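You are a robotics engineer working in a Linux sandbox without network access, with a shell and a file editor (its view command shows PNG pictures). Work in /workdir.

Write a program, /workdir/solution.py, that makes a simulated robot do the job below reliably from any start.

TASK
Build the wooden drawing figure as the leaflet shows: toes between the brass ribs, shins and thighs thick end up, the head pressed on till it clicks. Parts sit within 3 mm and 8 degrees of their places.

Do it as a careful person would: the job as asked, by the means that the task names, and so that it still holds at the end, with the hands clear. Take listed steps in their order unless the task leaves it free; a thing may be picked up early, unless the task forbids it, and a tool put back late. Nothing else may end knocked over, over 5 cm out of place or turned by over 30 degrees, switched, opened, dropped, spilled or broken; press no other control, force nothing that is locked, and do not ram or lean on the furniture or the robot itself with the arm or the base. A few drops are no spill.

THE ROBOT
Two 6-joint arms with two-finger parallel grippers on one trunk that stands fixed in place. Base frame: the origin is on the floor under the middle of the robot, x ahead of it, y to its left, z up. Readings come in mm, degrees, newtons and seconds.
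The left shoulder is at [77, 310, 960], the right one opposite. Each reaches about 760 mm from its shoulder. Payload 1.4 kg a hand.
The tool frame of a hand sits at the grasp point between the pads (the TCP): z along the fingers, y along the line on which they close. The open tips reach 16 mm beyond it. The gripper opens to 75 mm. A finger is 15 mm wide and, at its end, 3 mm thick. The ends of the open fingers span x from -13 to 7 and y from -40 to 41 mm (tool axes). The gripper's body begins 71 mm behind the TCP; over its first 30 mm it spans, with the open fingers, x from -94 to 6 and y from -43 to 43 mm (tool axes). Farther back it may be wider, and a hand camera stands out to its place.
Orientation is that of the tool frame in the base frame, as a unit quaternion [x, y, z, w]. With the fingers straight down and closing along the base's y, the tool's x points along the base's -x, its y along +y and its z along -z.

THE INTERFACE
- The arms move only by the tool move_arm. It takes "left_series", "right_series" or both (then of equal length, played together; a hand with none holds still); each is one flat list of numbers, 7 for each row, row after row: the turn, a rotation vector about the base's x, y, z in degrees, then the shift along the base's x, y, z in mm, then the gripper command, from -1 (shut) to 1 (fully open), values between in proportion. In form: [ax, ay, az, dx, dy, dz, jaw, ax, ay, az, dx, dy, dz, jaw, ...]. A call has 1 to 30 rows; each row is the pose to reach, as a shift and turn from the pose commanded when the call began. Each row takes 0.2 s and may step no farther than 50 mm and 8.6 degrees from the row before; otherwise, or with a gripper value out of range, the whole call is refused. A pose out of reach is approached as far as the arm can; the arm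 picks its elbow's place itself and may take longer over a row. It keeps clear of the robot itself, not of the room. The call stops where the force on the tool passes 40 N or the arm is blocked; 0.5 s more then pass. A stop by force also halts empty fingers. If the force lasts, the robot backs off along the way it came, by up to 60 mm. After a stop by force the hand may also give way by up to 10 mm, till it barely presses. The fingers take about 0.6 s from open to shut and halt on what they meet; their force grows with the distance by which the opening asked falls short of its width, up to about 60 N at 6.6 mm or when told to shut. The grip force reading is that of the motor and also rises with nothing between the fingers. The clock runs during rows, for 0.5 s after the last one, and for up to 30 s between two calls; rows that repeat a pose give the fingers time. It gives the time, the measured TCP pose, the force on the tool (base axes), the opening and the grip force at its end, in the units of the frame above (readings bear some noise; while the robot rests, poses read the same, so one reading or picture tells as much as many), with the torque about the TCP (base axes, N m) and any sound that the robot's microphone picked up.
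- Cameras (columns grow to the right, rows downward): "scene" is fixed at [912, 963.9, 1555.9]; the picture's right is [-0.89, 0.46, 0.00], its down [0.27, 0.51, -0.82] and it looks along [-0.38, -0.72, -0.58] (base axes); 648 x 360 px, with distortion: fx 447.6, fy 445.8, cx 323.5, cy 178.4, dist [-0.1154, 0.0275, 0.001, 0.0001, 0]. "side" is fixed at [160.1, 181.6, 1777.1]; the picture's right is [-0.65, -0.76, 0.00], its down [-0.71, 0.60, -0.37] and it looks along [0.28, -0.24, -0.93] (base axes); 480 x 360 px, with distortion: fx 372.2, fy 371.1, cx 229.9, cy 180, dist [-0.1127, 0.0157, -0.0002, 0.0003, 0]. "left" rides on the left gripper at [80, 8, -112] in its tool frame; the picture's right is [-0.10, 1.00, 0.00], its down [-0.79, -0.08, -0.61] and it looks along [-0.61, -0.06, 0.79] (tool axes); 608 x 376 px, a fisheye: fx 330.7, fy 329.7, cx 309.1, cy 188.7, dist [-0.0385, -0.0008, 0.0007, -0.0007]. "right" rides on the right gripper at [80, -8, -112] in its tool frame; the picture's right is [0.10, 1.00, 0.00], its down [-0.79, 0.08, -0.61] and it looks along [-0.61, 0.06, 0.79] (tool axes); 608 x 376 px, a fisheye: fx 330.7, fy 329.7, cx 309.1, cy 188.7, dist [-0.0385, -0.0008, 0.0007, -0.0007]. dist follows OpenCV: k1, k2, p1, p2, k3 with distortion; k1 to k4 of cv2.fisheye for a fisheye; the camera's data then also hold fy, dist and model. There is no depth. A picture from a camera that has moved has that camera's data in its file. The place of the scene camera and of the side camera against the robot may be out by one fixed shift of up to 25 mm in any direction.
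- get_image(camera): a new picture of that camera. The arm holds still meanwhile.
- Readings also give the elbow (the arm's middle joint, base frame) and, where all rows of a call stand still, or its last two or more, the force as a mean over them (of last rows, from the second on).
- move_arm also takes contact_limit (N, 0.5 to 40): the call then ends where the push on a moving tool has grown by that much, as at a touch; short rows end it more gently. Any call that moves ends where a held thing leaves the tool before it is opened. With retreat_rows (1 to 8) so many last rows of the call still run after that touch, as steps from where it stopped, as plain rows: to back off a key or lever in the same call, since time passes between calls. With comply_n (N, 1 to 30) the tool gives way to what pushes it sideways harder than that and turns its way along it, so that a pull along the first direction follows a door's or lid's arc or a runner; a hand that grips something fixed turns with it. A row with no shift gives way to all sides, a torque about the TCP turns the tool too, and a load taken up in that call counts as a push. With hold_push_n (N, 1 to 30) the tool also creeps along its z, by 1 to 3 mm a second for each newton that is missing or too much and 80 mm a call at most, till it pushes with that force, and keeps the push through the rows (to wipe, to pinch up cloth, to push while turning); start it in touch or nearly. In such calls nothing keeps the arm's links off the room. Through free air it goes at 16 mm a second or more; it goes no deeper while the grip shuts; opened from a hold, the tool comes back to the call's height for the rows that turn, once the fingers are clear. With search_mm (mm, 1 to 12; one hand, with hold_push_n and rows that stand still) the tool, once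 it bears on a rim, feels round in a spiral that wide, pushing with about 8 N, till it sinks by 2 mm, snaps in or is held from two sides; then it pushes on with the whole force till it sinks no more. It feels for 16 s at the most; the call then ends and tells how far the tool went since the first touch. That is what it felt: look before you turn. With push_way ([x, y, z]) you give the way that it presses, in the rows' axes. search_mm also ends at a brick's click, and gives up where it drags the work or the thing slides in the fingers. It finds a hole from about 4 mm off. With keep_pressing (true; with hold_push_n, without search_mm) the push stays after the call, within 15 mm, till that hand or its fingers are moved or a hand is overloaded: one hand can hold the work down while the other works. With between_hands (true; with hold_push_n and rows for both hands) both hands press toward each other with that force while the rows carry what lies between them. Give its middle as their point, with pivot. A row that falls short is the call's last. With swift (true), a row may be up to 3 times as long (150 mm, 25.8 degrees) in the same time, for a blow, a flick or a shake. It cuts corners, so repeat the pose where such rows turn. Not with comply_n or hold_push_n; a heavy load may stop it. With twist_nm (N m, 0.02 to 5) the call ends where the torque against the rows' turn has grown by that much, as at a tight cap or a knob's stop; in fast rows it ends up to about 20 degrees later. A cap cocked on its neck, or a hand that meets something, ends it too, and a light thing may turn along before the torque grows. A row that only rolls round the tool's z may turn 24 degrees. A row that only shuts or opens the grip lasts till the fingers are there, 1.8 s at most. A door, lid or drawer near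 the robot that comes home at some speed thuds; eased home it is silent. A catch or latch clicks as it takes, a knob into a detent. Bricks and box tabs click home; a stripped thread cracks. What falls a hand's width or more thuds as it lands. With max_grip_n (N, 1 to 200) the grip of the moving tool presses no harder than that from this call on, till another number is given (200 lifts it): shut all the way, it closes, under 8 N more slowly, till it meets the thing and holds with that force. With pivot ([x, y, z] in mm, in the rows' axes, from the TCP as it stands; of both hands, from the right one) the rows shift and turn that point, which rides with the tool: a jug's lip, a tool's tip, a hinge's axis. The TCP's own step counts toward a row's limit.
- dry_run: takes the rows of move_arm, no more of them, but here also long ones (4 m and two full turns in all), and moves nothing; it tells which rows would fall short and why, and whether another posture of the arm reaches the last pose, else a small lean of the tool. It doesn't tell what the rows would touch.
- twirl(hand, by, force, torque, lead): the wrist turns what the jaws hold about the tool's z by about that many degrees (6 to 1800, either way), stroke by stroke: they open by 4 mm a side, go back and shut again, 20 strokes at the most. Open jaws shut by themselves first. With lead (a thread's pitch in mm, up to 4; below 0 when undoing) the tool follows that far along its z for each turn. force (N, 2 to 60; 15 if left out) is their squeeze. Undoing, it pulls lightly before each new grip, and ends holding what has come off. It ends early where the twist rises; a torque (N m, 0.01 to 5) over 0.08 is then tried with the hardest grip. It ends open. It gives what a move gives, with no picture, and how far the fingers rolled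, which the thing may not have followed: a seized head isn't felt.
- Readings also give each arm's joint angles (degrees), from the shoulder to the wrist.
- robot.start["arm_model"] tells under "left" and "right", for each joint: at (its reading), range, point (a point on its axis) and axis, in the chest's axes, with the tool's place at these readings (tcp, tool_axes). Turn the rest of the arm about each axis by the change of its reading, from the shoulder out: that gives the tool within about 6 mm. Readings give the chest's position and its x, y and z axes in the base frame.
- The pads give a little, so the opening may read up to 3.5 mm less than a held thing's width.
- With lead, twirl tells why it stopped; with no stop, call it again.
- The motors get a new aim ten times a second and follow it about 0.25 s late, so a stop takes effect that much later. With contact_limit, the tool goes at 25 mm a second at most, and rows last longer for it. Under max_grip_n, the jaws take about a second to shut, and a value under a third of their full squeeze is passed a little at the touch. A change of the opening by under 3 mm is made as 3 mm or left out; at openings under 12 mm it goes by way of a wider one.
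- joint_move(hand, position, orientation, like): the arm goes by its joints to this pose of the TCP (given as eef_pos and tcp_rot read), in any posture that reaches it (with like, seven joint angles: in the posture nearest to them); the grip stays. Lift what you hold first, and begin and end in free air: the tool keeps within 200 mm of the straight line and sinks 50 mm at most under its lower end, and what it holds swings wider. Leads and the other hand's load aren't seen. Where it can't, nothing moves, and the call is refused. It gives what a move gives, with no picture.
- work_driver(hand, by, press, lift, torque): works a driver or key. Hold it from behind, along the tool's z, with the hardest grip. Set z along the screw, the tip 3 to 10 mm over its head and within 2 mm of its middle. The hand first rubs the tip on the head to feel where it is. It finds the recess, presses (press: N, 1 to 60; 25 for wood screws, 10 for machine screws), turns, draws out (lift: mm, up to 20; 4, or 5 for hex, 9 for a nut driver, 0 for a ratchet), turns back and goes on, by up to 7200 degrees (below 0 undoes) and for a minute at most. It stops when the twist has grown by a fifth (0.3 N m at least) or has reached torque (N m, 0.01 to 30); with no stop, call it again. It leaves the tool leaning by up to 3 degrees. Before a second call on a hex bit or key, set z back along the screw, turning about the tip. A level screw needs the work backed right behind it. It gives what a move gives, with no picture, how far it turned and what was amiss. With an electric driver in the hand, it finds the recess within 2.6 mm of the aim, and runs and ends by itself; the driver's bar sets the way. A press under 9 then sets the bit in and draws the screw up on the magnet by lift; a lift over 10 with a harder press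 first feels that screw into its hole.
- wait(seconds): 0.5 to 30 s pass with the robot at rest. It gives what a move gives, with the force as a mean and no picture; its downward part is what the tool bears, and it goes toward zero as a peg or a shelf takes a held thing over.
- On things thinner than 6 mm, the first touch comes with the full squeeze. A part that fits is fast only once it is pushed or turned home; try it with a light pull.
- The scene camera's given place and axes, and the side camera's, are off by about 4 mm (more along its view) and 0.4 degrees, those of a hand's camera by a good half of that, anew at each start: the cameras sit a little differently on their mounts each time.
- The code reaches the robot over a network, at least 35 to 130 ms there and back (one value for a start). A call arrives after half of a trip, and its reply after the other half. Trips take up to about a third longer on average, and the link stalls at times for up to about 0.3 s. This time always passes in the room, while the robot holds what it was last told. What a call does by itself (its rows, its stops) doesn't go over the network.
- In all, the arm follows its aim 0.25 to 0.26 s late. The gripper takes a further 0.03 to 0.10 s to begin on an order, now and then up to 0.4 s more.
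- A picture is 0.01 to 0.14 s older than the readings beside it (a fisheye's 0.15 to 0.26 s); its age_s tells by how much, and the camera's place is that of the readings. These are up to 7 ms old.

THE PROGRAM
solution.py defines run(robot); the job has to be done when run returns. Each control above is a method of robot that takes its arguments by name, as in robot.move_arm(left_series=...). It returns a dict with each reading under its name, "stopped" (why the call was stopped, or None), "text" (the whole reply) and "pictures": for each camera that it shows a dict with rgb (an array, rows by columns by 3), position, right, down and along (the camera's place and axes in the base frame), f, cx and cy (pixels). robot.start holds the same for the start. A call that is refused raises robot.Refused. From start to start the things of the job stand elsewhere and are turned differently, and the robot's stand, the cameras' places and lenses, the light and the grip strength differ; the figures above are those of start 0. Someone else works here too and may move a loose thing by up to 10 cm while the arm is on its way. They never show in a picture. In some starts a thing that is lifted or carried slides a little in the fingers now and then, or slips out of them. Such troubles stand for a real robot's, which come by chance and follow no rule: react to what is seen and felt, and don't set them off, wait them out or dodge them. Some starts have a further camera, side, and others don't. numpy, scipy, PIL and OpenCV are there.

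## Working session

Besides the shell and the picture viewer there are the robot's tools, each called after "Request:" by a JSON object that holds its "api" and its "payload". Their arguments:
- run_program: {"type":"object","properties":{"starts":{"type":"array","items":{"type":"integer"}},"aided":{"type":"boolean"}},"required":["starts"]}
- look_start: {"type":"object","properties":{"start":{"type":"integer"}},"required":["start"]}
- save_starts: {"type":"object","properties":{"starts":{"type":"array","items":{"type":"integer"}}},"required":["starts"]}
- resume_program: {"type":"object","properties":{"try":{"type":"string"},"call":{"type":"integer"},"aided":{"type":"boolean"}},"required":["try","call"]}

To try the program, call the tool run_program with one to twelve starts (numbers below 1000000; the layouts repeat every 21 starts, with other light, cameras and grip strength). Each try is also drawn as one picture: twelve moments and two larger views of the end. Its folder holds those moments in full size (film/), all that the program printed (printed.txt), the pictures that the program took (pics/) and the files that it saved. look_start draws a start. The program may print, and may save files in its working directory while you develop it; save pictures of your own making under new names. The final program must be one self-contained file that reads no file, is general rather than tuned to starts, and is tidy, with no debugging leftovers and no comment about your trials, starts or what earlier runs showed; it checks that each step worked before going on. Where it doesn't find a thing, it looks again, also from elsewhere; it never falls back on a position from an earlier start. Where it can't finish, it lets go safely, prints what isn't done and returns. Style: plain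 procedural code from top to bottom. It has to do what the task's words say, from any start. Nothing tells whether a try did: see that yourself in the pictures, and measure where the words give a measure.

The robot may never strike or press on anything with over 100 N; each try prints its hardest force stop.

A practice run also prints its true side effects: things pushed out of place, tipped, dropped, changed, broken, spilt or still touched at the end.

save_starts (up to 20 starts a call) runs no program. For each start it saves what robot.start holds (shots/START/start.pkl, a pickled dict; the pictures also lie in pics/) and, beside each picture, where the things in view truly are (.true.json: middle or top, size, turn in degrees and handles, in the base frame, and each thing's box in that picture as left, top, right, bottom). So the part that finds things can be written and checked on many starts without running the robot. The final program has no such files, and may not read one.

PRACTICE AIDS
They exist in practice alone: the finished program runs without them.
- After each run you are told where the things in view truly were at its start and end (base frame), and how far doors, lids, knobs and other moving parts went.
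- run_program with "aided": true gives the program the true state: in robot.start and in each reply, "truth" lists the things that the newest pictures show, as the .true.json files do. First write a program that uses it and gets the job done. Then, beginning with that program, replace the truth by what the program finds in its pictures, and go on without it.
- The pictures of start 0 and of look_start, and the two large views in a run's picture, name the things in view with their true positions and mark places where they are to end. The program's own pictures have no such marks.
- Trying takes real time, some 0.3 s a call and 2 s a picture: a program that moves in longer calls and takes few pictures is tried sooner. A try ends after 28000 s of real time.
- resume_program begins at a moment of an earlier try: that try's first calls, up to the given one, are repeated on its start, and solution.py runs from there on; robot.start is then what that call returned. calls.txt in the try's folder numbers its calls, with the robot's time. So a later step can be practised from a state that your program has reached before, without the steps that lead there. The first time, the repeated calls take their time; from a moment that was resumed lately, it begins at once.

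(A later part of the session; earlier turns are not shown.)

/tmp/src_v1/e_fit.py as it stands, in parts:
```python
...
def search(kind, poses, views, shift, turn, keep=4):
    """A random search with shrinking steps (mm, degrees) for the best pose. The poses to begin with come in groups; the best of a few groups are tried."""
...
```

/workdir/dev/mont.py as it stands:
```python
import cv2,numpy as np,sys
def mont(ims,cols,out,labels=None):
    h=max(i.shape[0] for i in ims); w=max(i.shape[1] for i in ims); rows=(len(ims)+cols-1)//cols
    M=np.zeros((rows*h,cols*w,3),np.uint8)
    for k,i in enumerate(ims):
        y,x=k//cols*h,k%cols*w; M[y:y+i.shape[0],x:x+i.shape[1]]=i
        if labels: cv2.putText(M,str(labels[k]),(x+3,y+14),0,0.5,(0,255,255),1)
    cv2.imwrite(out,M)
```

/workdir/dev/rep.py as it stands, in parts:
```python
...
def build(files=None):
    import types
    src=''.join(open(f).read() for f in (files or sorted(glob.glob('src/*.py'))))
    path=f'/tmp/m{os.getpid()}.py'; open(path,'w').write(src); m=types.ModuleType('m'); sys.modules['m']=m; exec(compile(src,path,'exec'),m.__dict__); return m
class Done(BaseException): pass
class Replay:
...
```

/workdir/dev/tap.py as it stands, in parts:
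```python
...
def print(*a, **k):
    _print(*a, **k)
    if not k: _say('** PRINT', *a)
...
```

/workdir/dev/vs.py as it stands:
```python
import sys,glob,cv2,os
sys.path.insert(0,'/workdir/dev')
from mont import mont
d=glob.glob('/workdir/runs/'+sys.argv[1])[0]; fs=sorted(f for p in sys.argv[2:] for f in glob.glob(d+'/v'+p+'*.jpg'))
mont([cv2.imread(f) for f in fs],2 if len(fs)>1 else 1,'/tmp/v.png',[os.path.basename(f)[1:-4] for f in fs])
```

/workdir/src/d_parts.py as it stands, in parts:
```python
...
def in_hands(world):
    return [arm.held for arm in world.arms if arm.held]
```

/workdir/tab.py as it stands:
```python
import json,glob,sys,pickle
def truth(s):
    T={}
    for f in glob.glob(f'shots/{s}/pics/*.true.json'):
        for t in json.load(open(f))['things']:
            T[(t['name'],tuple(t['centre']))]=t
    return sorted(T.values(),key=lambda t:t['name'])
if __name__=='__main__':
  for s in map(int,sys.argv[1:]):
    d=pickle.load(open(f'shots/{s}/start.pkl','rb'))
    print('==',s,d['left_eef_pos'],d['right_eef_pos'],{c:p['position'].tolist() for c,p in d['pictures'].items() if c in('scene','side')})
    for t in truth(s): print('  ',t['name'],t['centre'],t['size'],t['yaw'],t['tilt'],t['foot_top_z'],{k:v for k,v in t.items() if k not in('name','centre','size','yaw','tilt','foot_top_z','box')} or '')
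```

Request:
{"api": "run_program", "payload": {"starts": [2,3,5,6]}}

```text
start 2: the program ran to its end; ended at 3063 s after 1597 calls; force stops 0; side effects: fig hip is still touched; picture: runs/021_start2/film.png
truly, at the start (base frame, mm): figure stand middle [517.0, -97.0, 817.0], turned 175.0 degrees; wooden foot middle [404.0, -133.0, 738.0], turned 150.0 degrees; wooden foot middle [606.0, 197.0, 747.0], turned 51.0 degrees; wooden shin middle [460.0, 85.0, 759.0], turned -90.0 degrees; wooden shin middle [528.0, 193.0, 759.0], turned 28.0 degrees; small joint ball middle [524.0, 307.0, 736.0], turned 97.0 degrees; small joint ball middle [565.0, 135.0, 745.0], turned -166.0 degrees; wooden thigh middle [600.0, 85.0, 766.0], turned -90.0 degrees; wooden thigh middle [460.0, 145.0, 766.0], turned -90.0 degrees; small joint ball middle [627.0, 271.0, 736.0], turned 25.0 degrees; small joint ball middle [368.0, 169.0, 736.0], turned -141.0 degrees; wooden pelvis middle [442.0, -200.0, 781.0], turned -2.0 degrees; large waist ball middle [336.0, -350.0, 738.0], turned 144.0 degrees; wooden chest middle [462.0, -320.0, 768.0], turned 101.0 degrees; wooden arm middle [536.0, -454.0, 811.0], turned -98.0 degrees; wooden arm middle [543.0, -399.0, 811.0], turned 82.0 degrees
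truly, at the end (base frame, mm): figure stand middle [516.0, -97.0, 817.0], turned 175.0 degrees; wooden foot middle [500.0, -81.0, 756.0], turned 176.0 degrees; wooden foot middle [535.0, -85.0, 756.0], turned 175.0 degrees; wooden shin middle [535.0, -98.0, 784.0], turned -8.0 degrees; wooden shin middle [499.0, -96.0, 784.0], turned 36.0 degrees; small joint ball middle [499.0, -96.0, 878.0], turned 70.0 degrees; small joint ball middle [498.0, -96.0, 811.0], turned -180.0 degrees; wooden thigh middle [499.0, -96.0, 845.0], turned -106.0 degrees; wooden thigh middle [535.0, -98.0, 845.0], turned -136.0 degrees; small joint ball middle [208.0, 508.0, 984.0], turned 98.0 degrees; small joint ball middle [534.0, -98.0, 811.0], turned 155.0 degrees; wooden pelvis middle [442.0, -200.0, 781.0], turned -2.0 degrees; large waist ball middle [336.0, -350.0, 738.0], turned 144.0 degrees; wooden chest middle [462.0, -320.0, 768.0], turned 101.0 degrees; wooden arm middle [536.0, -454.0, 811.0], turned -98.0 degrees; wooden arm middle [543.0, -399.0, 811.0], turned 82.0 degrees
Trouble: no grip gets a ball to its place
Trouble: no grip gets a ball to its place
Trouble: no grip gets a ball to its place
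Trouble: no grip gets a ball to its place
Trouble: no grip gets a ball to its place
Trouble: no grip gets a ball to its place
Trouble: no grip gets a ball to its place
Trouble: no grip gets a ball to its place
Trouble: no grip gets a ball to its place

start 3: the program ran to its end; ended at 1597 s after 919 calls; force stops 0; side effects: fig foot is still touched; picture: runs/021_start3/film.png
truly, at the start (base frame, mm): figure stand middle [486.0, -14.0, 817.0], turned -21.0 degrees; wooden foot middle [422.0, 196.0, 747.0], turned 28.0 degrees; wooden foot middle [495.0, 381.0, 738.0], turned -157.0 degrees; wooden shin middle [360.0, 185.0, 759.0], turned -90.0 degrees; wooden shin middle [430.0, 305.0, 759.0], turned -90.0 degrees; small joint ball middle [295.0, -51.0, 736.0], turned 19.0 degrees; small joint ball middle [312.0, 27.0, 736.0], turned 39.0 degrees; wooden thigh middle [500.0, 185.0, 766.0], turned -90.0 degrees; wooden thigh middle [346.0, 260.0, 766.0], turned 41.0 degrees; small joint ball middle [572.0, 130.0, 736.0], turned 111.0 degrees; small joint ball middle [280.0, 192.0, 736.0], turned -16.0 degrees; wooden pelvis middle [381.0, -256.0, 790.0], turned 10.0 degrees; large waist ball middle [414.0, -355.0, 747.0], turned -140.0 degrees; wooden chest middle [336.0, -324.0, 768.0], turned -33.0 degrees; wooden arm middle [485.0, -355.0, 811.0], turned -103.0 degrees; wooden arm middle [497.0, -302.0, 811.0], turned 77.0 degrees
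truly, at the end (base frame, mm): figure stand middle [486.0, -14.0, 817.0], turned -21.0 degrees; wooden foot middle [225.0, 507.0, 988.0], turned 141.0 degrees; wooden foot middle [495.0, 381.0, 738.0], turned -157.0 degrees; wooden shin middle [360.0, 185.0, 759.0], turned -90.0 degrees; wooden shin middle [430.0, 305.0, 759.0], turned -90.0 degrees; small joint ball middle [295.0, -51.0, 736.0], turned 19.0 degrees; small joint ball middle [312.0, 27.0, 736.0], turned 39.0 degrees; wooden thigh middle [500.0, 185.0, 766.0], turned -90.0 degrees; wooden thigh middle [346.0, 260.0, 766.0], turned 41.0 degrees; small joint ball middle [572.0, 130.0, 736.0], turned 111.0 degrees; small joint ball middle [280.0, 192.0, 736.0], turned -16.0 degrees; wooden pelvis middle [381.0, -256.0, 790.0], turned 10.0 degrees; large waist ball middle [414.0, -355.0, 747.0], turned -140.0 degrees; wooden chest middle [336.0, -324.0, 768.0], turned -33.0 degrees; wooden arm middle [485.0, -355.0, 811.0], turned -103.0 degrees; wooden arm middle [497.0, -302.0, 811.0], turned 77.0 degrees
Trouble: the left arm can't reach
Trouble: no grip gets a foot to its place
Trouble: no grip gets a foot to its place
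Trouble: no grip gets a foot to its place
Trouble: no grip gets a foot to its place
Trouble: no grip gets a foot to its place
Trouble: no grip gets a foot to its place
Trouble: no grip gets a foot to its place
Trouble: no grip gets a foot to its place

start 5: the program ran to its end; ended at 3639 s after 1754 calls; force stops 0; side effects: fig pelvis is still touched; picture: runs/021_start5/film.png
truly, at the start (base frame, mm): figure stand middle [449.0, -69.0, 817.0], turned -87.0 degrees; wooden foot middle [350.0, 44.0, 738.0], turned -57.0 degrees; wooden foot middle [330.0, -33.0, 738.0], turned 12.0 degrees; wooden shin middle [419.0, 150.0, 759.0], turned -91.0 degrees; wooden shin middle [492.0, 268.0, 759.0], turned -91.0 degrees; small joint ball middle [335.0, -102.0, 736.0], turned -149.0 degrees; small joint ball middle [568.0, 216.0, 745.0], turned 140.0 degrees; wooden thigh middle [571.0, 141.0, 766.0], turned 92.0 degrees; wooden thigh middle [420.0, 210.0, 766.0], turned -91.0 degrees; small joint ball middle [474.0, 362.0, 736.0], turned -114.0 degrees; small joint ball middle [564.0, 68.0, 745.0], turned -27.0 degrees; wooden pelvis middle [607.0, -193.0, 781.0], turned -95.0 degrees; large waist ball middle [319.0, -318.0, 738.0], turned -152.0 degrees; wooden chest middle [404.0, -245.0, 768.0], turned -70.0 degrees; wooden arm middle [540.0, -383.0, 811.0], turned -90.0 degrees; wooden arm middle [540.0, -328.0, 811.0], turned 90.0 degrees
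truly, at the end (base frame, mm): figure stand middle [517.0, -85.0, 817.0], turned -87.0 degrees; wooden foot middle [504.0, -104.0, 756.0], turned -86.0 degrees; wooden foot middle [501.0, -68.0, 756.0], turned -85.0 degrees; wooden shin middle [515.0, -68.0, 784.0], turned -155.0 degrees; wooden shin middle [518.0, -102.0, 784.0], turned -51.0 degrees; small joint ball middle [518.0, -103.0, 878.0], turned 152.0 degrees; small joint ball middle [517.0, -104.0, 811.0], turned 45.0 degrees; wooden thigh middle [515.0, -67.0, 845.0], turned 23.0 degrees; wooden thigh middle [518.0, -103.0, 845.0], turned -90.0 degrees; small joint ball middle [516.0, -67.0, 878.0], turned -102.0 degrees; small joint ball middle [515.0, -67.0, 811.0], turned -67.0 degrees; wooden pelvis middle [210.0, -506.0, 975.0], turned -141.0 degrees; large waist ball middle [319.0, -318.0, 738.0], turned -152.0 degrees; wooden chest middle [404.0, -245.0, 768.0], turned -70.0 degrees; wooden arm middle [540.0, -382.0, 811.0], turned -90.0 degrees; wooden arm middle [540.0, -328.0, 811.0], turned 90.0 degrees
Trouble: the stand isn't where it was
Trouble: the stand isn't where it was
Trouble: the stand isn't where it was
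Trouble: the stand isn't where it was
Trouble: the stand isn't where it was
Trouble: the stand isn't where it was
Trouble: the stand isn't where it was
Trouble: the stand isn't where it was
Trouble: the stand isn't where it was

start 6: the program ran to its end; ended at 1682 s after 961 calls; force stops 0; side effects: fig foot is still touched; picture: runs/021_start6/film.png
truly, at the start (base frame, mm): figure stand middle [477.0, -118.0, 817.0], turned -63.0 degrees; wooden foot middle [337.0, -35.0, 738.0], turned -122.0 degrees; wooden foot middle [346.0, 205.0, 738.0], turned 97.0 degrees; wooden shin middle [410.0, 85.0, 759.0], turned -90.0 degrees; wooden shin middle [480.0, 205.0, 759.0], turned -90.0 degrees; small joint ball middle [433.0, 224.0, 745.0], turned -169.0 degrees; small joint ball middle [480.0, 286.0, 736.0], turned -27.0 degrees; wooden thigh middle [550.0, 85.0, 766.0], turned -90.0 degrees; wooden thigh middle [429.0, 136.0, 766.0], turned 31.0 degrees; small joint ball middle [538.0, 149.0, 745.0], turned -113.0 degrees; small joint ball middle [586.0, 276.0, 736.0], turned -118.0 degrees; wooden pelvis middle [335.0, -184.0, 781.0], turned -76.0 degrees; large waist ball middle [483.0, -406.0, 747.0], turned 129.0 degrees; wooden chest middle [337.0, -382.0, 759.0], turned 116.0 degrees; wooden arm middle [552.0, -485.0, 811.0], turned -98.0 degrees; wooden arm middle [559.0, -431.0, 811.0], turned 82.0 degrees
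truly, at the end (base frame, mm): figure stand middle [477.0, -118.0, 817.0], turned -63.0 degrees; wooden foot middle [243.0, -497.0, 987.0], turned -139.0 degrees; wooden foot middle [346.0, 205.0, 738.0], turned 97.0 degrees; wooden shin middle [410.0, 85.0, 759.0], turned -90.0 degrees; wooden shin middle [480.0, 205.0, 759.0], turned -90.0 degrees; small joint ball middle [433.0, 224.0, 745.0], turned -169.0 degrees; small joint ball middle [480.0, 286.0, 736.0], turned -27.0 degrees; wooden thigh middle [550.0, 85.0, 766.0], turned -90.0 degrees; wooden thigh middle [429.0, 136.0, 766.0], turned 31.0 degrees; small joint ball middle [538.0, 149.0, 745.0], turned -113.0 degrees; small joint ball middle [586.0, 276.0, 736.0], turned -118.0 degrees; wooden pelvis middle [335.0, -184.0, 781.0], turned -76.0 degrees; large waist ball middle [483.0, -406.0, 747.0], turned 129.0 degrees; wooden chest middle [337.0, -382.0, 759.0], turned 116.0 degrees; wooden arm middle [552.0, -485.0, 811.0], turned -98.0 degrees; wooden arm middle [559.0, -431.0, 811.0], turned 82.0 degrees
Trouble: no grip gets a foot to its place
Trouble: no grip gets a foot to its place
Trouble: no grip gets a foot to its place
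Trouble: no grip gets a foot to its place
Trouble: no grip gets a foot to its place
Trouble: no grip gets a foot to its place
Trouble: no grip gets a foot to its place
Trouble: no grip gets a foot to its place
Trouble: no grip gets a foot to its place
```

```bash
cd /workdir; cat > dev/tr.sh <<'EOF'
# tr.sh run first last [g] : compact trace; g shows the glides
f=$(ls -d /workdir/runs/$1)/trace.txt
grep -v '^ *\(File\|try:\|~\|\^\)' $f | awk -v a=${2:-0} -v b=${3:-99999} '{n=$1+0; if ($1 ~ /^[0-9]+$/) k=n; if (k>=a && k<=b) print}' | sed -e 's/np.float64//; s/array//g; s/  */ /g; s/\[ /[/g; s/ *\]/]/g' | cut -c1-165 | awk -v g=$4 '/glide to z/{sub(/^ */,""); if(g)s=s" | "int($5)" "$7" "$8" "$9; next} {if(s)print "    "s; s=""; print} END{if(s)print s}'
EOF
sh dev/tr.sh 021_start3 0 220 g; sh dev/tr.sh 021_start6 0 220 g; tail -1 runs/021_start*/trace.txt
```

```text
 89 == advance foot 2
 95 examine foot conf 0.67 [408.1 205.2 736.6] tilt 0.1 hd 26.8 low 2.7 [68 69]
 95 take foot left pitch 48>48 w 17 stop 112 cost 8.1 seat [455.9 -22.7 756.]
 100 take foot conf 0.66 [409.2 206.1 736.4] tilt 0.0 hd 26.9 low 2.6 [68]
     | 762 [-1.8 -0.1 -0.9] | 758 [2.3 0. 1.2] | 754 [-1. 0.9 -0.5] | 749 [2.8 0.4 2.8] | 789 [-1.1 0.1 0.4]
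 106 width 16.2
 106 thread foot left pitch 48 stop 112
 116 fit_base stand conf 0.64 [477.2 -18.9 726.2] tilt 0.2 hd -21.6 low 1.1 [67 59 68]
 116 sight_in foot conf 0.53 [458.2 -11.6 909.8] tilt 2.4 hd -21.4 low 184.5 [64 38 60]
 116 in hand [0.2 3. 1.2] [-1. -2.6 -0.3] off [-2.9 0.5 8.5] [-2. 1.4 0.3]
     | 928 [1.4 1. 2.3] | 924 [0.3 -0.2 -1.6] | 920 [0.7 -0.8 1.4] | 928 [-0.3 0.7 -1.8] | 924 [0.6 -0.1 3.] | 920 [0.4 0.3 0.3] | 913 [0.9 0.1 0.3] | 907 [0.9 0.2 1.8]
 133 fit_base stand conf 0.57 [478.8 -18.9 726.4] tilt 0.2 hd -23.4 low 1.4 [59 63 50]
 133 sight_in foot conf 0.45 [462.3 -11.1 893.4] tilt 0.9 hd -20.6 low 168.4 [55 42 35]
 133 sight_in foot conf 0.38 [464.5 -6.5 894.6] tilt 0.9 hd -15.0 low 169.2 [53 31 18]
 133 in hand [3.3 1.5 -5.1] [-4.7 0.9 -4.5] off [2.2 4.1 -7.3] [0.7 -0.6 8.6]
     | 927 [-1.5 0.2 -1.3]
 134 ** PRINT Trouble: the left arm can't reach
 134 == recover
 | 931 [-1.9 1.1 -3.7]
 89 == advance foot 2
 95 examine foot conf 0.62 [323.7 198.3 724.5] tilt 0.6 hd 96.1 low 2.5 [69 57]
 102 examine foot conf 0.66 [337.4 -50.5 723.3] tilt 0.8 hd -123.3 low 1.2 [66 68]
 102 take foot right pitch 48>48 w 18 stop 84 cost 3.5 seat [462.7 -150.5 757.1]
 106 take foot conf 0.60 [338.6 -48.5 723.4] tilt 0.0 hd -123.3 low 1.5 [62]
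     | 753 [0.3 0.2 0.2] | 749 [-0.7 -1.4 -0.1] | 745 [0.1 0.4 -0.6] | 740 [-0.7 -0.9 0.9] | 780 [-0.6 -0.7 0.6]
 112 width 16.5
 112 thread foot right pitch 48 stop 84
 123 fit_base stand conf 0.57 [464.8 -128.7 723.2] tilt 0.6 hd -62.5 low 0.6 [58 52 61]
 123 sight_in foot conf 0.60 [471.9 -144.3 908.9] tilt 2.6 hd -64.1 low 186.7 [63 57 61]
 123 in hand [1.6 -2.3 0.4] [0.4 1.7 2.2] off [-3. -0.9 10.9] [0.5 2.5 -1.4]
     | 926 [0.7 -0.9 0.3] | 922 [-1.3 0.3 -0.5] | 918 [-0.4 0.4 -0.] | 912 [-0.8 0.3 0.] | 906 [-1.2 -0.2 2.9]
 138 fit_base stand conf 0.53 [465.7 -127.6 722.6] tilt 0.1 hd -61.3 low 0.6 [48 52 69]
 138 sight_in foot conf 0.59 [473.5 -145.2 890.6] tilt 5.2 hd -63.4 low 167.9 [56 66 64]
 138 in hand [0.5 -0.3 -0.6] [3.9 0.7 -3.3] off [-1.7 -2.2 -7.1] [-4.8 -2. -2.4]
     | 928 [-1.4 0.5 -0.5] | 926 [0.4 0.8 -0.3] | 922 [-0.7 0.1 -0.2] | 918 [1.3 -1.4 -0.7] | 926 [0.3 0.2 0.2] | 922 [0.1 -0.1 -0.2] | 918 [0.1 0.3 -0.3] | 911 [1. 0.2 2.7] | 905 [4.5 1.5 8.4] | 922 [-1.9 -0.2 0.4] | 926 [-0. 0.7 -0.8] | 922 [-0.5 -0.2 -0.8] | 918 [-0.9 -0.1 0.1] | 911 [-0.7 0. 1.5] | 905 [-0. 0.2 6.3] | 920 [-1.8 0.1 -3.8] | 926 [0.9 -0.5 0.5] | 922 [-0.8 -0.9 -2.3] | 918 [-0.3 -0.5 -0.6] | 911 [-1. -0.7 -0.] | 905 [-1.1 -0.6 -1.3]
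 168 fit_base stand conf 0.53 [465.4 -126.7 722.4] tilt 0.2 hd -62.1 low 0.3 [48 59 62]
 168 sight_in foot conf 0.41 [471.5 -145.7 887.2] tilt 9.4 hd -61.1 low 163.3 [28 63 56]
 168 sight_in foot conf 0.39 [471.6 -148.6 885.8] tilt 9.6 hd -64.0 low 162.4 [35 36 52]
 168 in hand [0.9 -1.4 -3.3] [2.4 9.1 2.6] off [-2.9 -6.2 -11.6] [-4.8 8.4 -2.]
     | 928 [-0.5 0.3 -1.2]
 169 == advance foot 2
 169 ** PRINT Trouble: no grip gets a foot to its place
 169 == recovertail: option used in invalid context -- 1
```

```bash
cd /workdir && for r in 2 3 5 6; do tail -n1 runs/021_start$r/trace.txt; done; sh dev/tr.sh 021_start2 0 900 | grep -v 'fit_base\|take .* conf\|width\|== adv\|^ *$' | cut -c1-130 | head -120
```

```text
1598 real 1581 cpu 197 {'photograph': 14, 'search': 58, 'fit': 8, 'first_look': 34, 'route': 29, 'look': 35, 'confirmed': 0, 'plan_move': 15, 'glide': 2, 'take': 4, 'sight_in': 31, 'thread': 36, 'check_seat': 12, 'advance': 76, 'set_down': 0, 'recover': 86}
 920 real 963 cpu 218 {'photograph': 11, 'search': 104, 'fit': 4, 'first_look': 34, 'route': 11, 'look': 7, 'confirmed': 0, 'plan_move': 6, 'glide': 0, 'take': 0, 'sight_in': 9, 'thread': 9, 'advance': 16, 'recover': 166}
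1755 real 1909 cpu 209 {'photograph': 15, 'search': 52, 'fit': 9, 'first_look': 31, 'route': 42, 'look': 51, 'confirmed': 0, 'plan_move': 13, 'glide': 2, 'take': 4, 'sight_in': 46, 'thread': 51, 'advance': 93, 'recover': 84, 'check_seat': 14}
 962 real 1007 cpu 207 {'photograph': 11, 'search': 100, 'fit': 3, 'first_look': 31, 'route': 4, 'look': 3, 'confirmed': 0, 'plan_move': 6, 'glide': 0, 'take': 0, 'sight_in': 3, 'thread': 3, 'advance': 11, 'recover': 164}
 95 examine foot conf 0.62 [601.5 198.2 735.6] tilt 1.2 hd 50.1 low 0.5 [63 65]
 102 examine foot conf 0.64 [397.4 -152.2 728.] tilt 0.8 hd 148.8 low 1.6 [65 65]
 102 take foot right pitch 48>48 w 18 stop 96 cost 3.5 seat [499.4 -108.5 761.4]
 113 thread foot right pitch 48 stop 96
 125 sight_in foot conf 0.54 [499.5 -105.2 914.3] tilt 2.2 hd 176.8 low 188.0 [48 50 70]
 125 in hand [-1.4 -1.4 1.4] [0.2 -0.6 -3.3] off [-0.1 1.7 13.] [-0. -2.2 -0.6]
 141 sight_in foot conf 0.53 [500.7 -106. 891.9] tilt 1.4 hd 177.3 low 165.1 [46 52 64]
 141 in hand [0.9 -1.3 -0.2] [0.1 1.7 0.8] off [1.1 -0.5 -8.8] [-1.2 0.6 3.3]
 144 !! None heard: thud
 153 check_seat foot conf 0.65 [501.4 -104.1 745.9] tilt 1.3 hd 175.7 low 19.6 [72 61]
 153 SEAT foot True
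 153 take foot left pitch 48>48 w 18 stop 0 cost 4.2 REST [400.3 -131.7 742.7]
 165 set_down left [400.3 -131.7 742.7]
 178 examine foot conf 0.60 [405.8 -138.7 727.] tilt 0.7 hd 35.9 low 0.9 [60 61]
 178 take foot right pitch -30>-30 w 18 stop 16 cost 2.0 seat [536.9 -108.4 761.2]
 191 thread foot right pitch -30 stop 16
 202 sight_in foot conf 0.63 [537. -106.6 914.2] tilt 2.5 hd 178.0 low 187.2 [68 54 70]
 202 in hand [1.6 2. 0.1] [-1.2 -1. -3.4] off [0.5 -0.3 11.] [-1.4 -2. 2.3]
 219 sight_in foot conf 0.61 [536.7 -107.7 891.8] tilt 1.2 hd 174.9 low 165.1 [68 52 60]
 219 in hand [-0.8 0.2 0.8] [-1. -0.7 -0.] off [0.6 -1.9 -11.5] [-1.1 -0.6 -1.]
 234 check_seat foot conf 0.59 [536.1 -106.8 746.1] tilt 0.9 hd 174.3 low 20.0 [63 56]
 234 SEAT foot True
 242 examine shin conf 0.72 [533.7 186.3 735.5] tilt 0.5 hd 1.5 low 0.4 [75 73]
 242 take shin left pitch 60>60 w 17.4 stop 0 cost 0.5 seat [495.9 -100.8 792.9]
 253 thread shin left pitch 60 stop 0
 264 sight_in shin conf 0.69 [501.1 -105.8 917.7] tilt 1.9 hd 9.4 low 191.5 [73 70 69]
 264 in hand [1.3 0.5 1.7] [1. 1.9 -0.3] off [1.5 -2.8 15.6] [0.2 1.9 0.]
 281 sight_in shin conf 0.62 [498.6 -101.6 890.3] tilt 1.4 hd 15.9 low 164.2 [70 56 63]
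 281 in hand [0.6 0.2 -0.9] [-5.8 1. -2.8] off [-0.7 -0.7 -11.3] [1.2 0.8 0.]
 297 check_seat shin conf 0.59 [500.9 -104.2 760.7] tilt 0.3 hd 20.1 low 34.7 [55 67]
 297 SEAT shin True
 304 examine shin conf 0.74 [464.9 77.3 734.7] tilt 0.8 hd -2.0 low -0.3 [75 76]
 304 take shin right pitch 60>60 w 17.4 stop 0 cost 0.7 seat [534.8 -116.3 795.7]
 316 thread shin right pitch 60 stop 0
 328 sight_in shin conf 0.63 [533.8 -104.3 917.8] tilt 5.4 hd 72.3 low 191.3 [70 60 63]
 328 in hand [0. 0.3 -0.2] [-2.6 -5.7 -0.8] off [-1.5 1.1 16.1] [5.3 0.6 0.]
 355 sight_in shin conf 0.59 [535.6 -105.2 892.4] tilt 0.9 hd 73.0 low 166.3 [66 48 63]
 355 in hand [0.1 0.1 -0.] [-0.2 -0.7 -0.4] off [0.2 -0.4 -9.7] [0.7 -0.6 0.]
 370 check_seat shin conf 0.62 [536.5 -107.6 760.8] tilt 0.8 hd 73.4 low 34.7 [64 63]
 370 SEAT shin True
 378 examine ball conf 0.63 [570.5 126.5 735.2] tilt 1.9 hd -9.8 low -0.0 [70 59]
 378 take ball left pitch 48>48 w 18 stop 0 cost 1.9 seat [493.4 -98.6 816.5]
 388 thread ball left pitch 48 stop 0
 400 sight_in ball conf 0.56 [498.9 -103.3 911.7] tilt 1.2 hd -18.4 low 185.6 [54 72 60]
 400 in hand [-1.1 1.1 0.9] [-1.5 -2. -2.4] off [-0.3 -0.9 10.8] [-1.2 -0.2 0.]
 417 sight_in ball conf 0.47 [499.8 -100.6 892.] tilt 9.8 hd -21.6 low 164.9 [49 55 47]
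 417 sight_in ball conf 0.47 [500. -100.9 891.9] tilt 9.7 hd -19.4 low 164.9 [49 54 47]
 417 in hand [0.8 1.4 0.4] [-1.7 9. 4.4] off [0.1 2.4 -9.5] [8.6 4.5 0.]
 432 check_seat ball conf 0.53 [499.2 -104.2 802.3] tilt 2.6 hd -23.2 low 76.1 [54 56]
 432 SEAT ball True
 439 examine ball conf 0.57 [373.8 164.4 727.1] tilt 2.1 hd -2.2 low 0.9 [60 58]
 439 take ball right pitch 48>48 w 18 stop 40 cost 2.5 seat [527.7 -105.6 816.7]
 452 thread ball right pitch 48 stop 40
 462 sight_in ball conf 0.58 [533.1 -105.4 913.8] tilt 3.5 hd -62.3 low 187.4 [65 51 56]
 462 in hand [0.6 0.1 -2.2] [-1.9 -3.8 -2.5] off [-2.7 2.5 10.7] [-1.3 -3.3 0.]
 479 sight_in ball conf 0.53 [534.1 -107.2 890.9] tilt 1.0 hd -61.8 low 164.8 [62 38 51]
 479 in hand [0.7 -0.2 -1.] [0.6 -0.1 -1.] off [0.8 0.3 -11.6] [-1. 0.1 0.]
 491 check_seat ball conf 0.56 [536.5 -107.7 803.] tilt 5.3 hd -55.9 low 76.5 [43 67]
 491 SEAT ball True
 498 examine thigh conf 0.73 [464.7 137.8 735.7] tilt 0.1 hd -5.3 low 0.7 [78 71]
 498 take thigh right pitch 54>54 w 26.4 stop 0 cost 0.3 seat [531. -108.3 855.4]
 510 thread thigh right pitch 54 stop 0
 521 sight_in thigh conf 0.71 [537.3 -106.4 916.] tilt 3.3 hd -52.6 low 189.6 [76 71 71]
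 521 in hand [-0.2 -0.1 0.4] [1. -3.3 0.5] off [-0. 1.7 14.1] [0.3 -3.2 -0.]
 536 sight_in thigh conf 0.66 [536.3 -108.7 890.6] tilt 1.0 hd -41.9 low 164.4 [72 61 70]
 536 in hand [-0.3 0.4 0.6] [-7.6 0.7 -6.9] off [-1.1 -0.7 -10.1] [-0.8 0.6 -0.]
 548 check_seat thigh conf 0.69 [534.1 -105.9 815.8] tilt 3.4 hd -47.4 low 89.4 [68 73]
 548 SEAT thigh True
 555 examine thigh conf 0.66 [604.9 74.9 734.3] tilt 0.3 hd -4.5 low -0.7 [67 67]
 555 take thigh left pitch 54>54 w 26.4 stop 0 cost 0.3 seat [496.3 -101.6 854.8]
 565 thread thigh left pitch 54 stop 0
 575 sight_in thigh conf 0.63 [498.1 -103.8 912.4] tilt 0.9 hd -8.6 low 186.3 [63 59 73]
 575 in hand [-0. -0.7 1.] [-9.8 -1.5 -7.3] off [-2.4 -1.1 9.6] [-0.3 -0.8 -0.]
 600 sight_in thigh conf 0.67 [498.4 -101.2 891.4] tilt 2.1 hd -16.2 low 165.1 [72 66 63]
 600 in hand [0.4 0.5 -0.7] [6.4 1.9 4.1] off [-1.7 0.7 -11.2] [0.8 1.9 0.]
 612 check_seat thigh conf 0.64 [500.7 -105. 814.9] tilt 0.1 hd -13.3 low 88.9 [66 63]
 612 SEAT thigh True
 619 examine ball conf 0.54 [530.8 300.9 727.1] tilt 3.5 hd 3.9 low 0.7 [57 54]
 619 take ball left pitch 48>48 w 18 stop 0 cost 2.3 seat [494.8 -97.4 883.8]
 629 thread ball left pitch 48 stop 0
 640 sight_in ball conf 0.54 [496.4 -106.2 911.9] tilt 2.1 hd -20.7 low 185.6 [55 66 50]
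 640 in hand [-1.7 -1.8 2.] [0.2 -2.8 -1.1] off [-2.8 -4. 11.5] [-2. -0.1 0.]
 654 sight_in ball conf 0.49 [500.3 -101.6 892.3] tilt 7.4 hd -28.0 low 165.5 [64 44 46]
 654 in hand [0.5 0.3 0.5] [4.5 7.5 6.6] off [-0. 1.9 -8.8] [7. 2.5 0.]
 667 check_seat ball conf 0.66 [500.7 -104.7 869.] tilt 2.7 hd -30.6 low 142.8 [73 58]
 667 SEAT ball True
 674 examine ball conf 0.58 [636.1 262.8 725.9] tilt 2.7 hd 0.8 low -0.4 [61 59]
 674 take ball left pitch 48>48 w 18 stop 4 cost 3.1 seat [527.6 -104.6 883.8]
 690 thread ball left pitch 48 stop 4
 700 sight_in ball conf 0.47 [532. -105.7 914.7] tilt 2.6 hd -2.4 low 188.4 [45 69 40]
 700 sight_in ball conf 0.48 [531. -105.5 914.1] tilt 8.1 hd -10.2 low 187.2 [48 62 42]
 700 in hand [0.4 -0.7 -0.2] [2.8 7.3 4.9] off [-5.6 1.8 12.7] [4.7 6.7 -0.]
 737 sight_in ball conf 0.32 [536.8 -106.4 914.5] tilt 0.7 hd -10.5 low 188.5 [33 39 31]
 737 sight_in ball conf 0.47 [535.2 -105. 916.6] tilt 18.3 hd -1.8 low 188.7 [52 59 37]
 737 in hand [-1.3 0.5 -1.2] [-9.3 17.2 -0.] off [-0.8 2.1 14.6] [10.2 15.2 0.]
 737 thread ball left pitch 74 stop 4
 747 sight_in ball conf 0.51 [536.1 -108.2 917.] tilt 1.8 hd 11.6 low 190.8 [52 57 60]
 747 in hand [0.3 0.2 -0.] [-2.5 0.8 0.8] off [0.1 -2.2 15.6] [1.5 0.9 0.]
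 761 sight_in ball conf 0.36 [535.7 -106.1 891.] tilt 0.9 hd 13.5 low 164.9 [34 42 52]
 761 sight_in ball conf 0.33 [538.7 -104.9 889.9] tilt 18.9 hd 20.0 low 161.9 [32 29 54]
 761 in hand [1.1 2. 0.7] [-3.1 -19.4 -5.] off [3. 0.8 -11.2] [-5.5 -18.1 -0.1]
 762 thread ball left pitch 56 stop 4
 773 sight_in ball conf 0.36 [533.2 -106.4 911.5] tilt 8.7 hd 17.8 low 184.5 [28 58 42]
 773 sight_in ball conf 0.33 [534.7 -106.3 911.] tilt 4.0 hd 14.0 low 184.6 [25 47 45]
 773 in hand [-0.3 -0.3 1.3] [-4.3 -3.2 0.2] off [-1.3 -0.8 9.5] [2.6 -3. 0.]
 788 sight_in ball conf 0.38 [538.7 -107.6 894.2] tilt 4.4 hd 18.3 low 167.7 [36 41 51]
 788 sight_in ball conf 0.32 [539.1 -107.2 893.4] tilt 3.9 hd 13.1 low 167.0 [26 38 49]
 788 in hand [-0.4 -0.5 1.2] [3.2 -0.6 -1.9] off [2.7 -1.5 -8.3] [-3.9 -0.5 0.]
 803 sight_in ball conf 0.32 [537.6 -107.1 896.7] tilt 1.8 hd 11.7 low 170.6 [32 37 35]
 803 sight_in ball conf 0.33 [538.9 -107.4 898.2] tilt 15.5 hd 17.7 low 170.5 [35 33 33]
 803 in hand [-0.9 -0.7 -2.6] [-1.8 -14.7 -1.7] off [1.2 -1.7 -3.1] [-3.8 -15.1 0.]
 804 ** PRINT Trouble: no grip gets a ball to its place
 804 == recover
 894 STOCK [518.9 -105.3 727.] [('arm', 541, -402, 0), ('arm', 532, -470, 0), ('chest', 461, -329, 51), ('head', 572, -287, 15), (
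 894 ** PRINT Trouble: no grip gets a ball to its place
 894 == recover
```

```bash
cd /workdir && python3 - <<'EOF'
import glob,cv2,sys,os
sys.path.insert(0,'dev')
from mont import mont
fs=[f for p in ('021_start3/v01[13]*sight*','021_start6/v01[236]*sight*') for f in sorted(glob.glob('runs/'+p))]+sorted(glob.glob('runs/021_start5/v*fit_base*'))[:3]
mont([cv2.imread(f) for f in fs],2,'/tmp/v.png',[f[9:-4] for f in fs])
EOF
```

```text
(no output)
```

View /tmp/v.png

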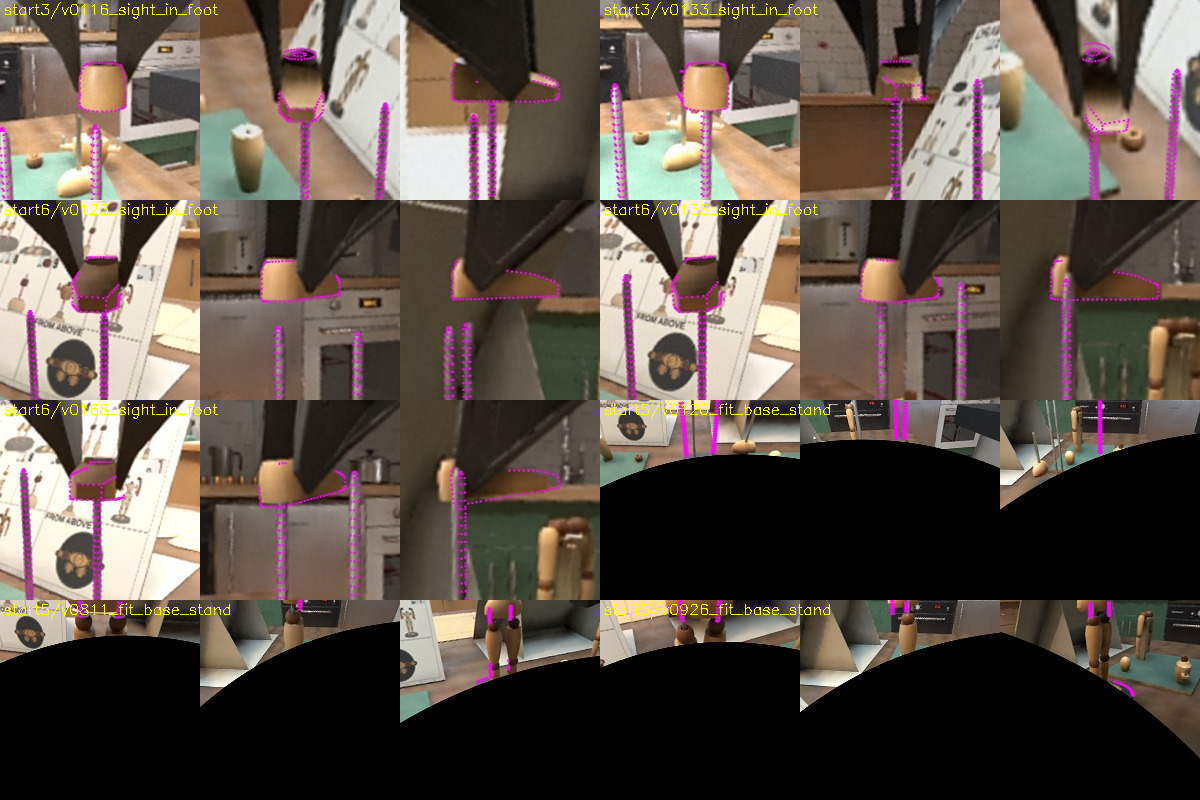

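```bash
cd /workdir && python3 dev/vs.py 021_start2 0417_sight 0640_sight 0654_sight 0700_sight 0737_sight 0747_sight 0761_sight 0773_sight 0788_s 0803_s; sh dev/tr.sh 021_start2 690 737 g | cut -c1-900
```

```text
     | 780 [-1. -1.5 -1.2]
 690 width 17.1
 690 thread ball left pitch 48 stop 4
 700 fit_base stand conf 0.46 [518.9 -105.6 726.3] tilt 0.0 hd 174.1 low 0.4 [39 48 63]
 700 sight_in ball conf 0.47 [532. -105.7 914.7] tilt 2.6 hd -2.4 low 188.4 [45 69 40]
 700 sight_in ball conf 0.48 [531. -105.5 914.1] tilt 8.1 hd -10.2 low 187.2 [48 62 42]
 700 in hand [0.4 -0.7 -0.2] [2.8 7.3 4.9] off [-5.6 1.8 12.7] [4.7 6.7 -0.]
     | 928 [-2.2 0.7 -7.1] | 924 [-1.4 0.5 -3.2] | 920 [-1.2 0.2 0.9] | 928 [0.8 -1.7 3.] | 924 [-0.9 0.3 -1.9] | 920 [-1.1 0.5 -2.3] | 928 [0.9 -1.7 2.] | 924 [-0.5 0.2 0.8] | 920 [-0.1 -0.3 0.2] | 914 [-0.7 0.9 0.2] | 908 [-0.6 0.7 4.8] | 921 [-1.1 0.8 -3.8] | 928 [0.9 -0.8 0.4] | 924 [0.2 -0.2 -2.2] | 920 [-1. 2.1 -3.4] | 928 [-0.1 -0.6 -1.3] | 924 [-1. 0.8 -1.1] | 920 [0.1 -0.3 1.2] | 914 [-0. -0.4 0.7] | 908 [0.7 -0.9 5.3] | 921 [-1.9 1. -5.1] | 928 [0.5 -0. 0.4] | 924 [-0.2 1.1 -2.5] | 920 [-0.4 0.6 -0.5] | 914 [0.9 0. 2.8] | 908 [2.3 -1.5 6.9] | 923 [-0.5 1. -0.9] | 932 [0.3 0.5 -1.1]
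 737 fit_base stand conf 0.47 [518.8 -105.6 727.2] tilt 0.1 hd 174.4 low 1.2 [37 55 62]
 737 sight_in ball conf 0.32 [536.8 -106.4 914.5] tilt 0.7 hd -10.5 low 188.5 [33 39 31]
 737 sight_in ball conf 0.47 [535.2 -105. 916.6] tilt 18.3 hd -1.8 low 188.7 [52 59 37]
 737 in hand [-1.3 0.5 -1.2] [-9.3 17.2 -0.] off [-0.8 2.1 14.6] [10.2 15.2 0.]
 737 == advance ball 1
 737 thread ball left pitch 74 stop 4
```

View /tmp/v.png

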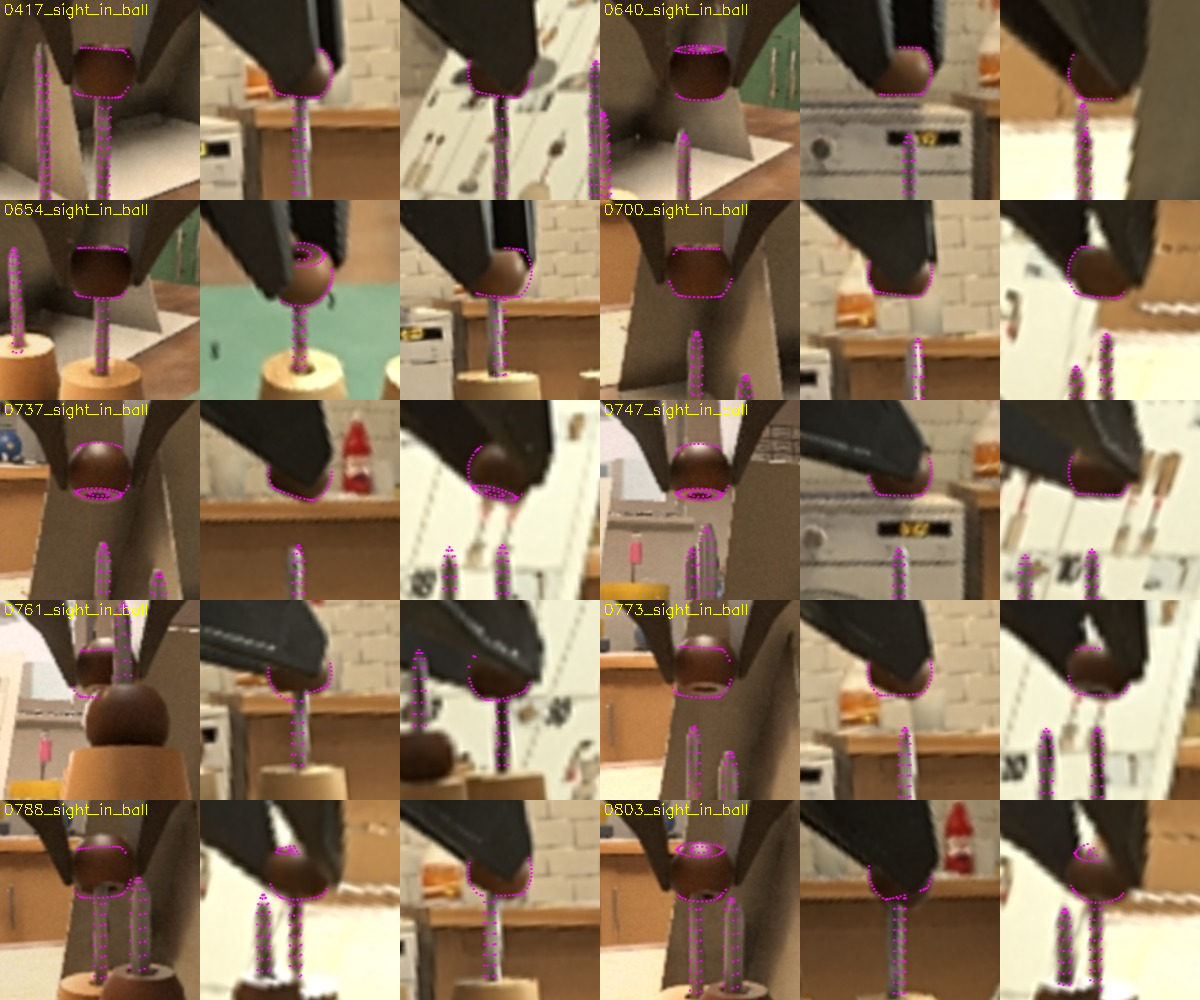

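```bash
cd /workdir && cp -r src /tmp/src_v2 && mkdir -p cases && cat > dev/extract.py <<'EOF'
from rep import *
import copy
m=build(sorted(glob.glob('/tmp/src_v2/*.py')))
run=sys.argv[1]; last=int(sys.argv[2]); R=Replay(run)
fb=m.fit_base
def slim(it): return dict(kind=it.kind,T=it.T.copy(),seat=next(((i,k) for i,st in enumerate(m.STEPS) for k,s in enumerate(st) if s is it.seat),None))
def fit_base(world,seat,views,drift):
    if R.i>last: raise Done('end')
    held=m.in_hands(world)
    if held:
        it=held[0]; V=[dict(rgb=v.rgb,T=v.T,hand=v.hand,width=v.width,f=v.f,centre=v.centre,dist=v.dist,free=v.free) for v in views]
        pickle.dump(dict(views=V,item=slim(it),in_hand=it.in_hand,width=it.width,seat=next((i,k) for i,st in enumerate(m.STEPS) for k,s in enumerate(st) if s is seat),stand=slim(world.stand),built=[slim(x) for x in world.built],loose=[slim(x) for x in world.loose],fixed=[slim(x) for x in world.fixed],leaflets=[slim(x) for x in world.leaflets],mats=[slim(x) for x in world.mats],table=world.table),open(f'cases/{run}_{R.i+1:04d}_{it.kind}.pkl','wb'))
    return fb(world,seat,views,drift)
m.fit_base=fit_base
try: m.run(R)
except Done as e: print('done',e,R.i)
EOF
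export OMP_NUM_THREADS=1 OPENBLAS_NUM_THREADS=1; (python3 dev/extract.py 021_start2 805; python3 dev/extract.py 021_start3 135) & (python3 dev/extract.py 021_start5 930; python3 dev/extract.py 021_start6 170); wait; ls cases | wc -l; sh dev/tr.sh 021_start5 0 830 | grep 'in hand\|PRINT\|SEAT\|thud' | cut -c1-100
python3 - <<'EOF'
import re,glob
for f in sorted(glob.glob('/workdir/runs/021_start[25]/trace.txt')):
    L=[l for l in open(f)]; out=[]
    G=[(i,float(re.search(r'z (\S+)',l)[1]),[float(x) for x in re.search(r'\[(.*)\]',l)[1].split()]) for i,l in enumerate(L) if 'glide to' in l]
    for a,b,c in zip(G,G[1:],G[2:]):
        if abs(a[1]-b[1]-6.5)<.15 and abs(b[1]-c[1]-6)<.15: out.append('%.1f/%.1f/%.1f(%.1f)'%(a[2][2],b[2][2],c[2][2],(c[2][0]**2+c[2][1]**2)**.5))
    print(' '.join(out))
EOF
```

```text
Trouble: the stand isn't where it was
Trouble: the stand isn't where it was
Trouble: the stand isn't where it was
done end 1023
Trouble: no grip gets a ball to its place
Trouble: no grip gets a ball to its place
Trouble: no grip gets a ball to its place
Trouble: no grip gets a ball to its place
Trouble: no grip gets a ball to its place
Trouble: no grip gets a ball to its place
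Trouble: no grip gets a ball to its place
Trouble: no grip gets a ball to its place
Trouble: no grip gets a ball to its place
Trouble: no grip gets a foot to its place
Trouble: no grip gets a foot to its place
Trouble: no grip gets a foot to its place
Trouble: no grip gets a foot to its place
Trouble: no grip gets a foot to its place
Trouble: no grip gets a foot to its place
Trouble: no grip gets a foot to its place
Trouble: no grip gets a foot to its place
Trouble: no grip gets a foot to its place
Trouble: the left arm can't reach
Trouble: no grip gets a foot to its place
Trouble: no grip gets a foot to its place
Trouble: no grip gets a foot to its place
Trouble: no grip gets a foot to its place
Trouble: no grip gets a foot to its place
Trouble: no grip gets a foot to its place
Trouble: no grip gets a foot to its place
Trouble: no grip gets a foot to its place
55
 120 ** PRINT Trouble: the stand isn't where it was
 218 in hand [1.3 0.3 0.9] [0.3 0.9 -0.6] off [-1.4 -0.2 11.2] [-0.8 0.9 0.5]
 232 in hand [0.4 0.1 -0.7] [-0.6 -0. -0.5] off [-1.3 0.6 -9.9] [0.2 -0.2 -1.]
 245 SEAT foot True
 275 in hand [-0. 1. -1.6] [-3.2 3.6 0.6] off [-4.9 0.4 12.5] [1.9 4.4 2.7]
 289 in hand [1.2 -0.2 -0.1] [2.5 2.5 -1.6] off [-0.9 -1.2 -12.3] [-3. 2.2 -1.]
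 301 SEAT foot True
 330 in hand [0.6 -0.3 -0.1] [-2. 1.1 -1.1] off [0.9 4.1 15.4] [0.6 0.8 -0.]
 344 in hand [0. 0.1 0.] [8.1 -0.8 4.3] off [0.4 0.1 -9.] [-0. -1.1 0.]
 358 SEAT shin True
 391 in hand [-0.1 0.6 0.8] [5.7 -0.3 2.8] off [0.1 -1.2 13.2] [-0.4 -0.3 -0.]
 405 in hand [0.5 0.6 -0.9] [5.2 5.7 2.4] off [-0.6 0.3 -8.8] [-0.9 4.7 0.]
 421 SEAT shin True
 448 in hand [-2.9 -0.7 0.8] [1.8 -1.2 2.5] off [0.9 1.2 12.8] [0.3 -0.7 -0.]
 464 in hand [0.9 1.1 -0.] [-0.8 7.2 -0.8] off [0.1 0.7 -11.6] [4.7 5.4 -0.]
 478 SEAT ball True
 506 in hand [-0.8 1.1 1.1] [-4.7 -1.9 -4.8] off [1.6 -1.7 14.3] [-1.6 -0. 0.]
 520 in hand [-0.1 -0. 0.7] [-3.5 1.6 2.3] off [0.5 1.1 -8.1] [2.7 -3.9 0.]
 533 SEAT ball True
 567 in hand [-0.2 1. 1.] [-0. 0. -0.9] off [-1.9 0.5 12.8] [-1.2 -1. 0.]
 585 in hand [0.1 -0. -0.1] [-0.2 -0. -0.1] off [-0.7 -0.8 -11.3] [0.1 0.3 0.]
 597 SEAT thigh True
 630 in hand [-0.2 0.2 1.] [-2.4 -0.2 -2.] off [3.1 -1.5 11.8] [-0.1 -0.2 0.]
 644 in hand [0.3 0.1 -0.4] [-2.7 1.5 -1.4] off [-0.8 0.8 -11.9] [1.3 0.6 0.]
 657 SEAT thigh True
 685 in hand [-1.2 -1.5 1.3] [-3.3 -1.6 -6.] off [-0.5 0.8 14.5] [1.7 -1.3 0.]
 701 in hand [0.3 -0.1 -0.4] [-0.4 2.9 -0.1] off [-0.2 -0.2 -6.4] [-1.3 2.5 0.]
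 711 SEAT ball True
 739 in hand [-0.3 0.2 -1.] [-0.6 -1.3 1.2] off [-2.2 -3.6 14.5] [1.1 -1.3 -0.]
 756 in hand [0. 0.3 0.1] [0.5 1. 0.5] off [-0.5 0.3 -10.] [0.2 0.7 -0.]
 770 SEAT ball True
 797 in hand [0.4 0.1 0.2] [-0.2 -0.3 -0.4] off [-2.4 -0.2 11.6] [-0.6 0.1 0.7]
 811 ** PRINT Trouble: the stand isn't where it was
2.7/1.0/0.9(1.8) -0.8/-0.2/-0.4(0.9) -0.8/1.0/-1.4(0.1) 3.7/-1.1/1.1(0.2) -2.6/1.2/1.9(1.0) -1.0/0.9/-1.9(1.7) 0.6/0.4/-1.0(1.6) -0.2/0.5/-1.4(0.7) -1.8/2.4/2.7(1.1) 0.2/0.2/4.8(0.9) 1.2/0.7/5.3(1.1) -0.5/2.8/6.9(2.7) -1.5/1.1/-0.1(0.1) 0.5/3.2/2.2(2.1) -0.3/2.1/3.6(2.5)
0.6/1.7/-0.6(0.5) -1.7/3.0/0.4(0.3) 2.5/-0.2/0.9(0.4) 0.8/3.0/0.9(1.4) 0.5/4.2/-0.3(0.8) -0.2/-0.9/2.2(1.3) -0.0/0.4/-1.9(1.2) 0.0/1.1/0.7(0.4) -0.4/1.9/3.9(0.3) -0.5/1.9/0.7(0.5) 0.2/-1.7/-1.8(0.6) -1.4/2.4/0.1(1.1) -0.0/5.2/11.7(1.7) 0.4/5.6/10.8(4.9) 0.8/5.2/11.0(4.7) 1.3/-0.9/2.3(1.0) 0.5/2.6/9.0(0.5) -0.3/3.3/8.5(0.7) -1.5/3.1/9.0(1.4) -0.4/2.6/-2.1(1.3) -1.4/-0.6/-0.1(0.4) 0.3/2.5/1.1(0.9) 1.3/-0.1/2.3(0.4)
```

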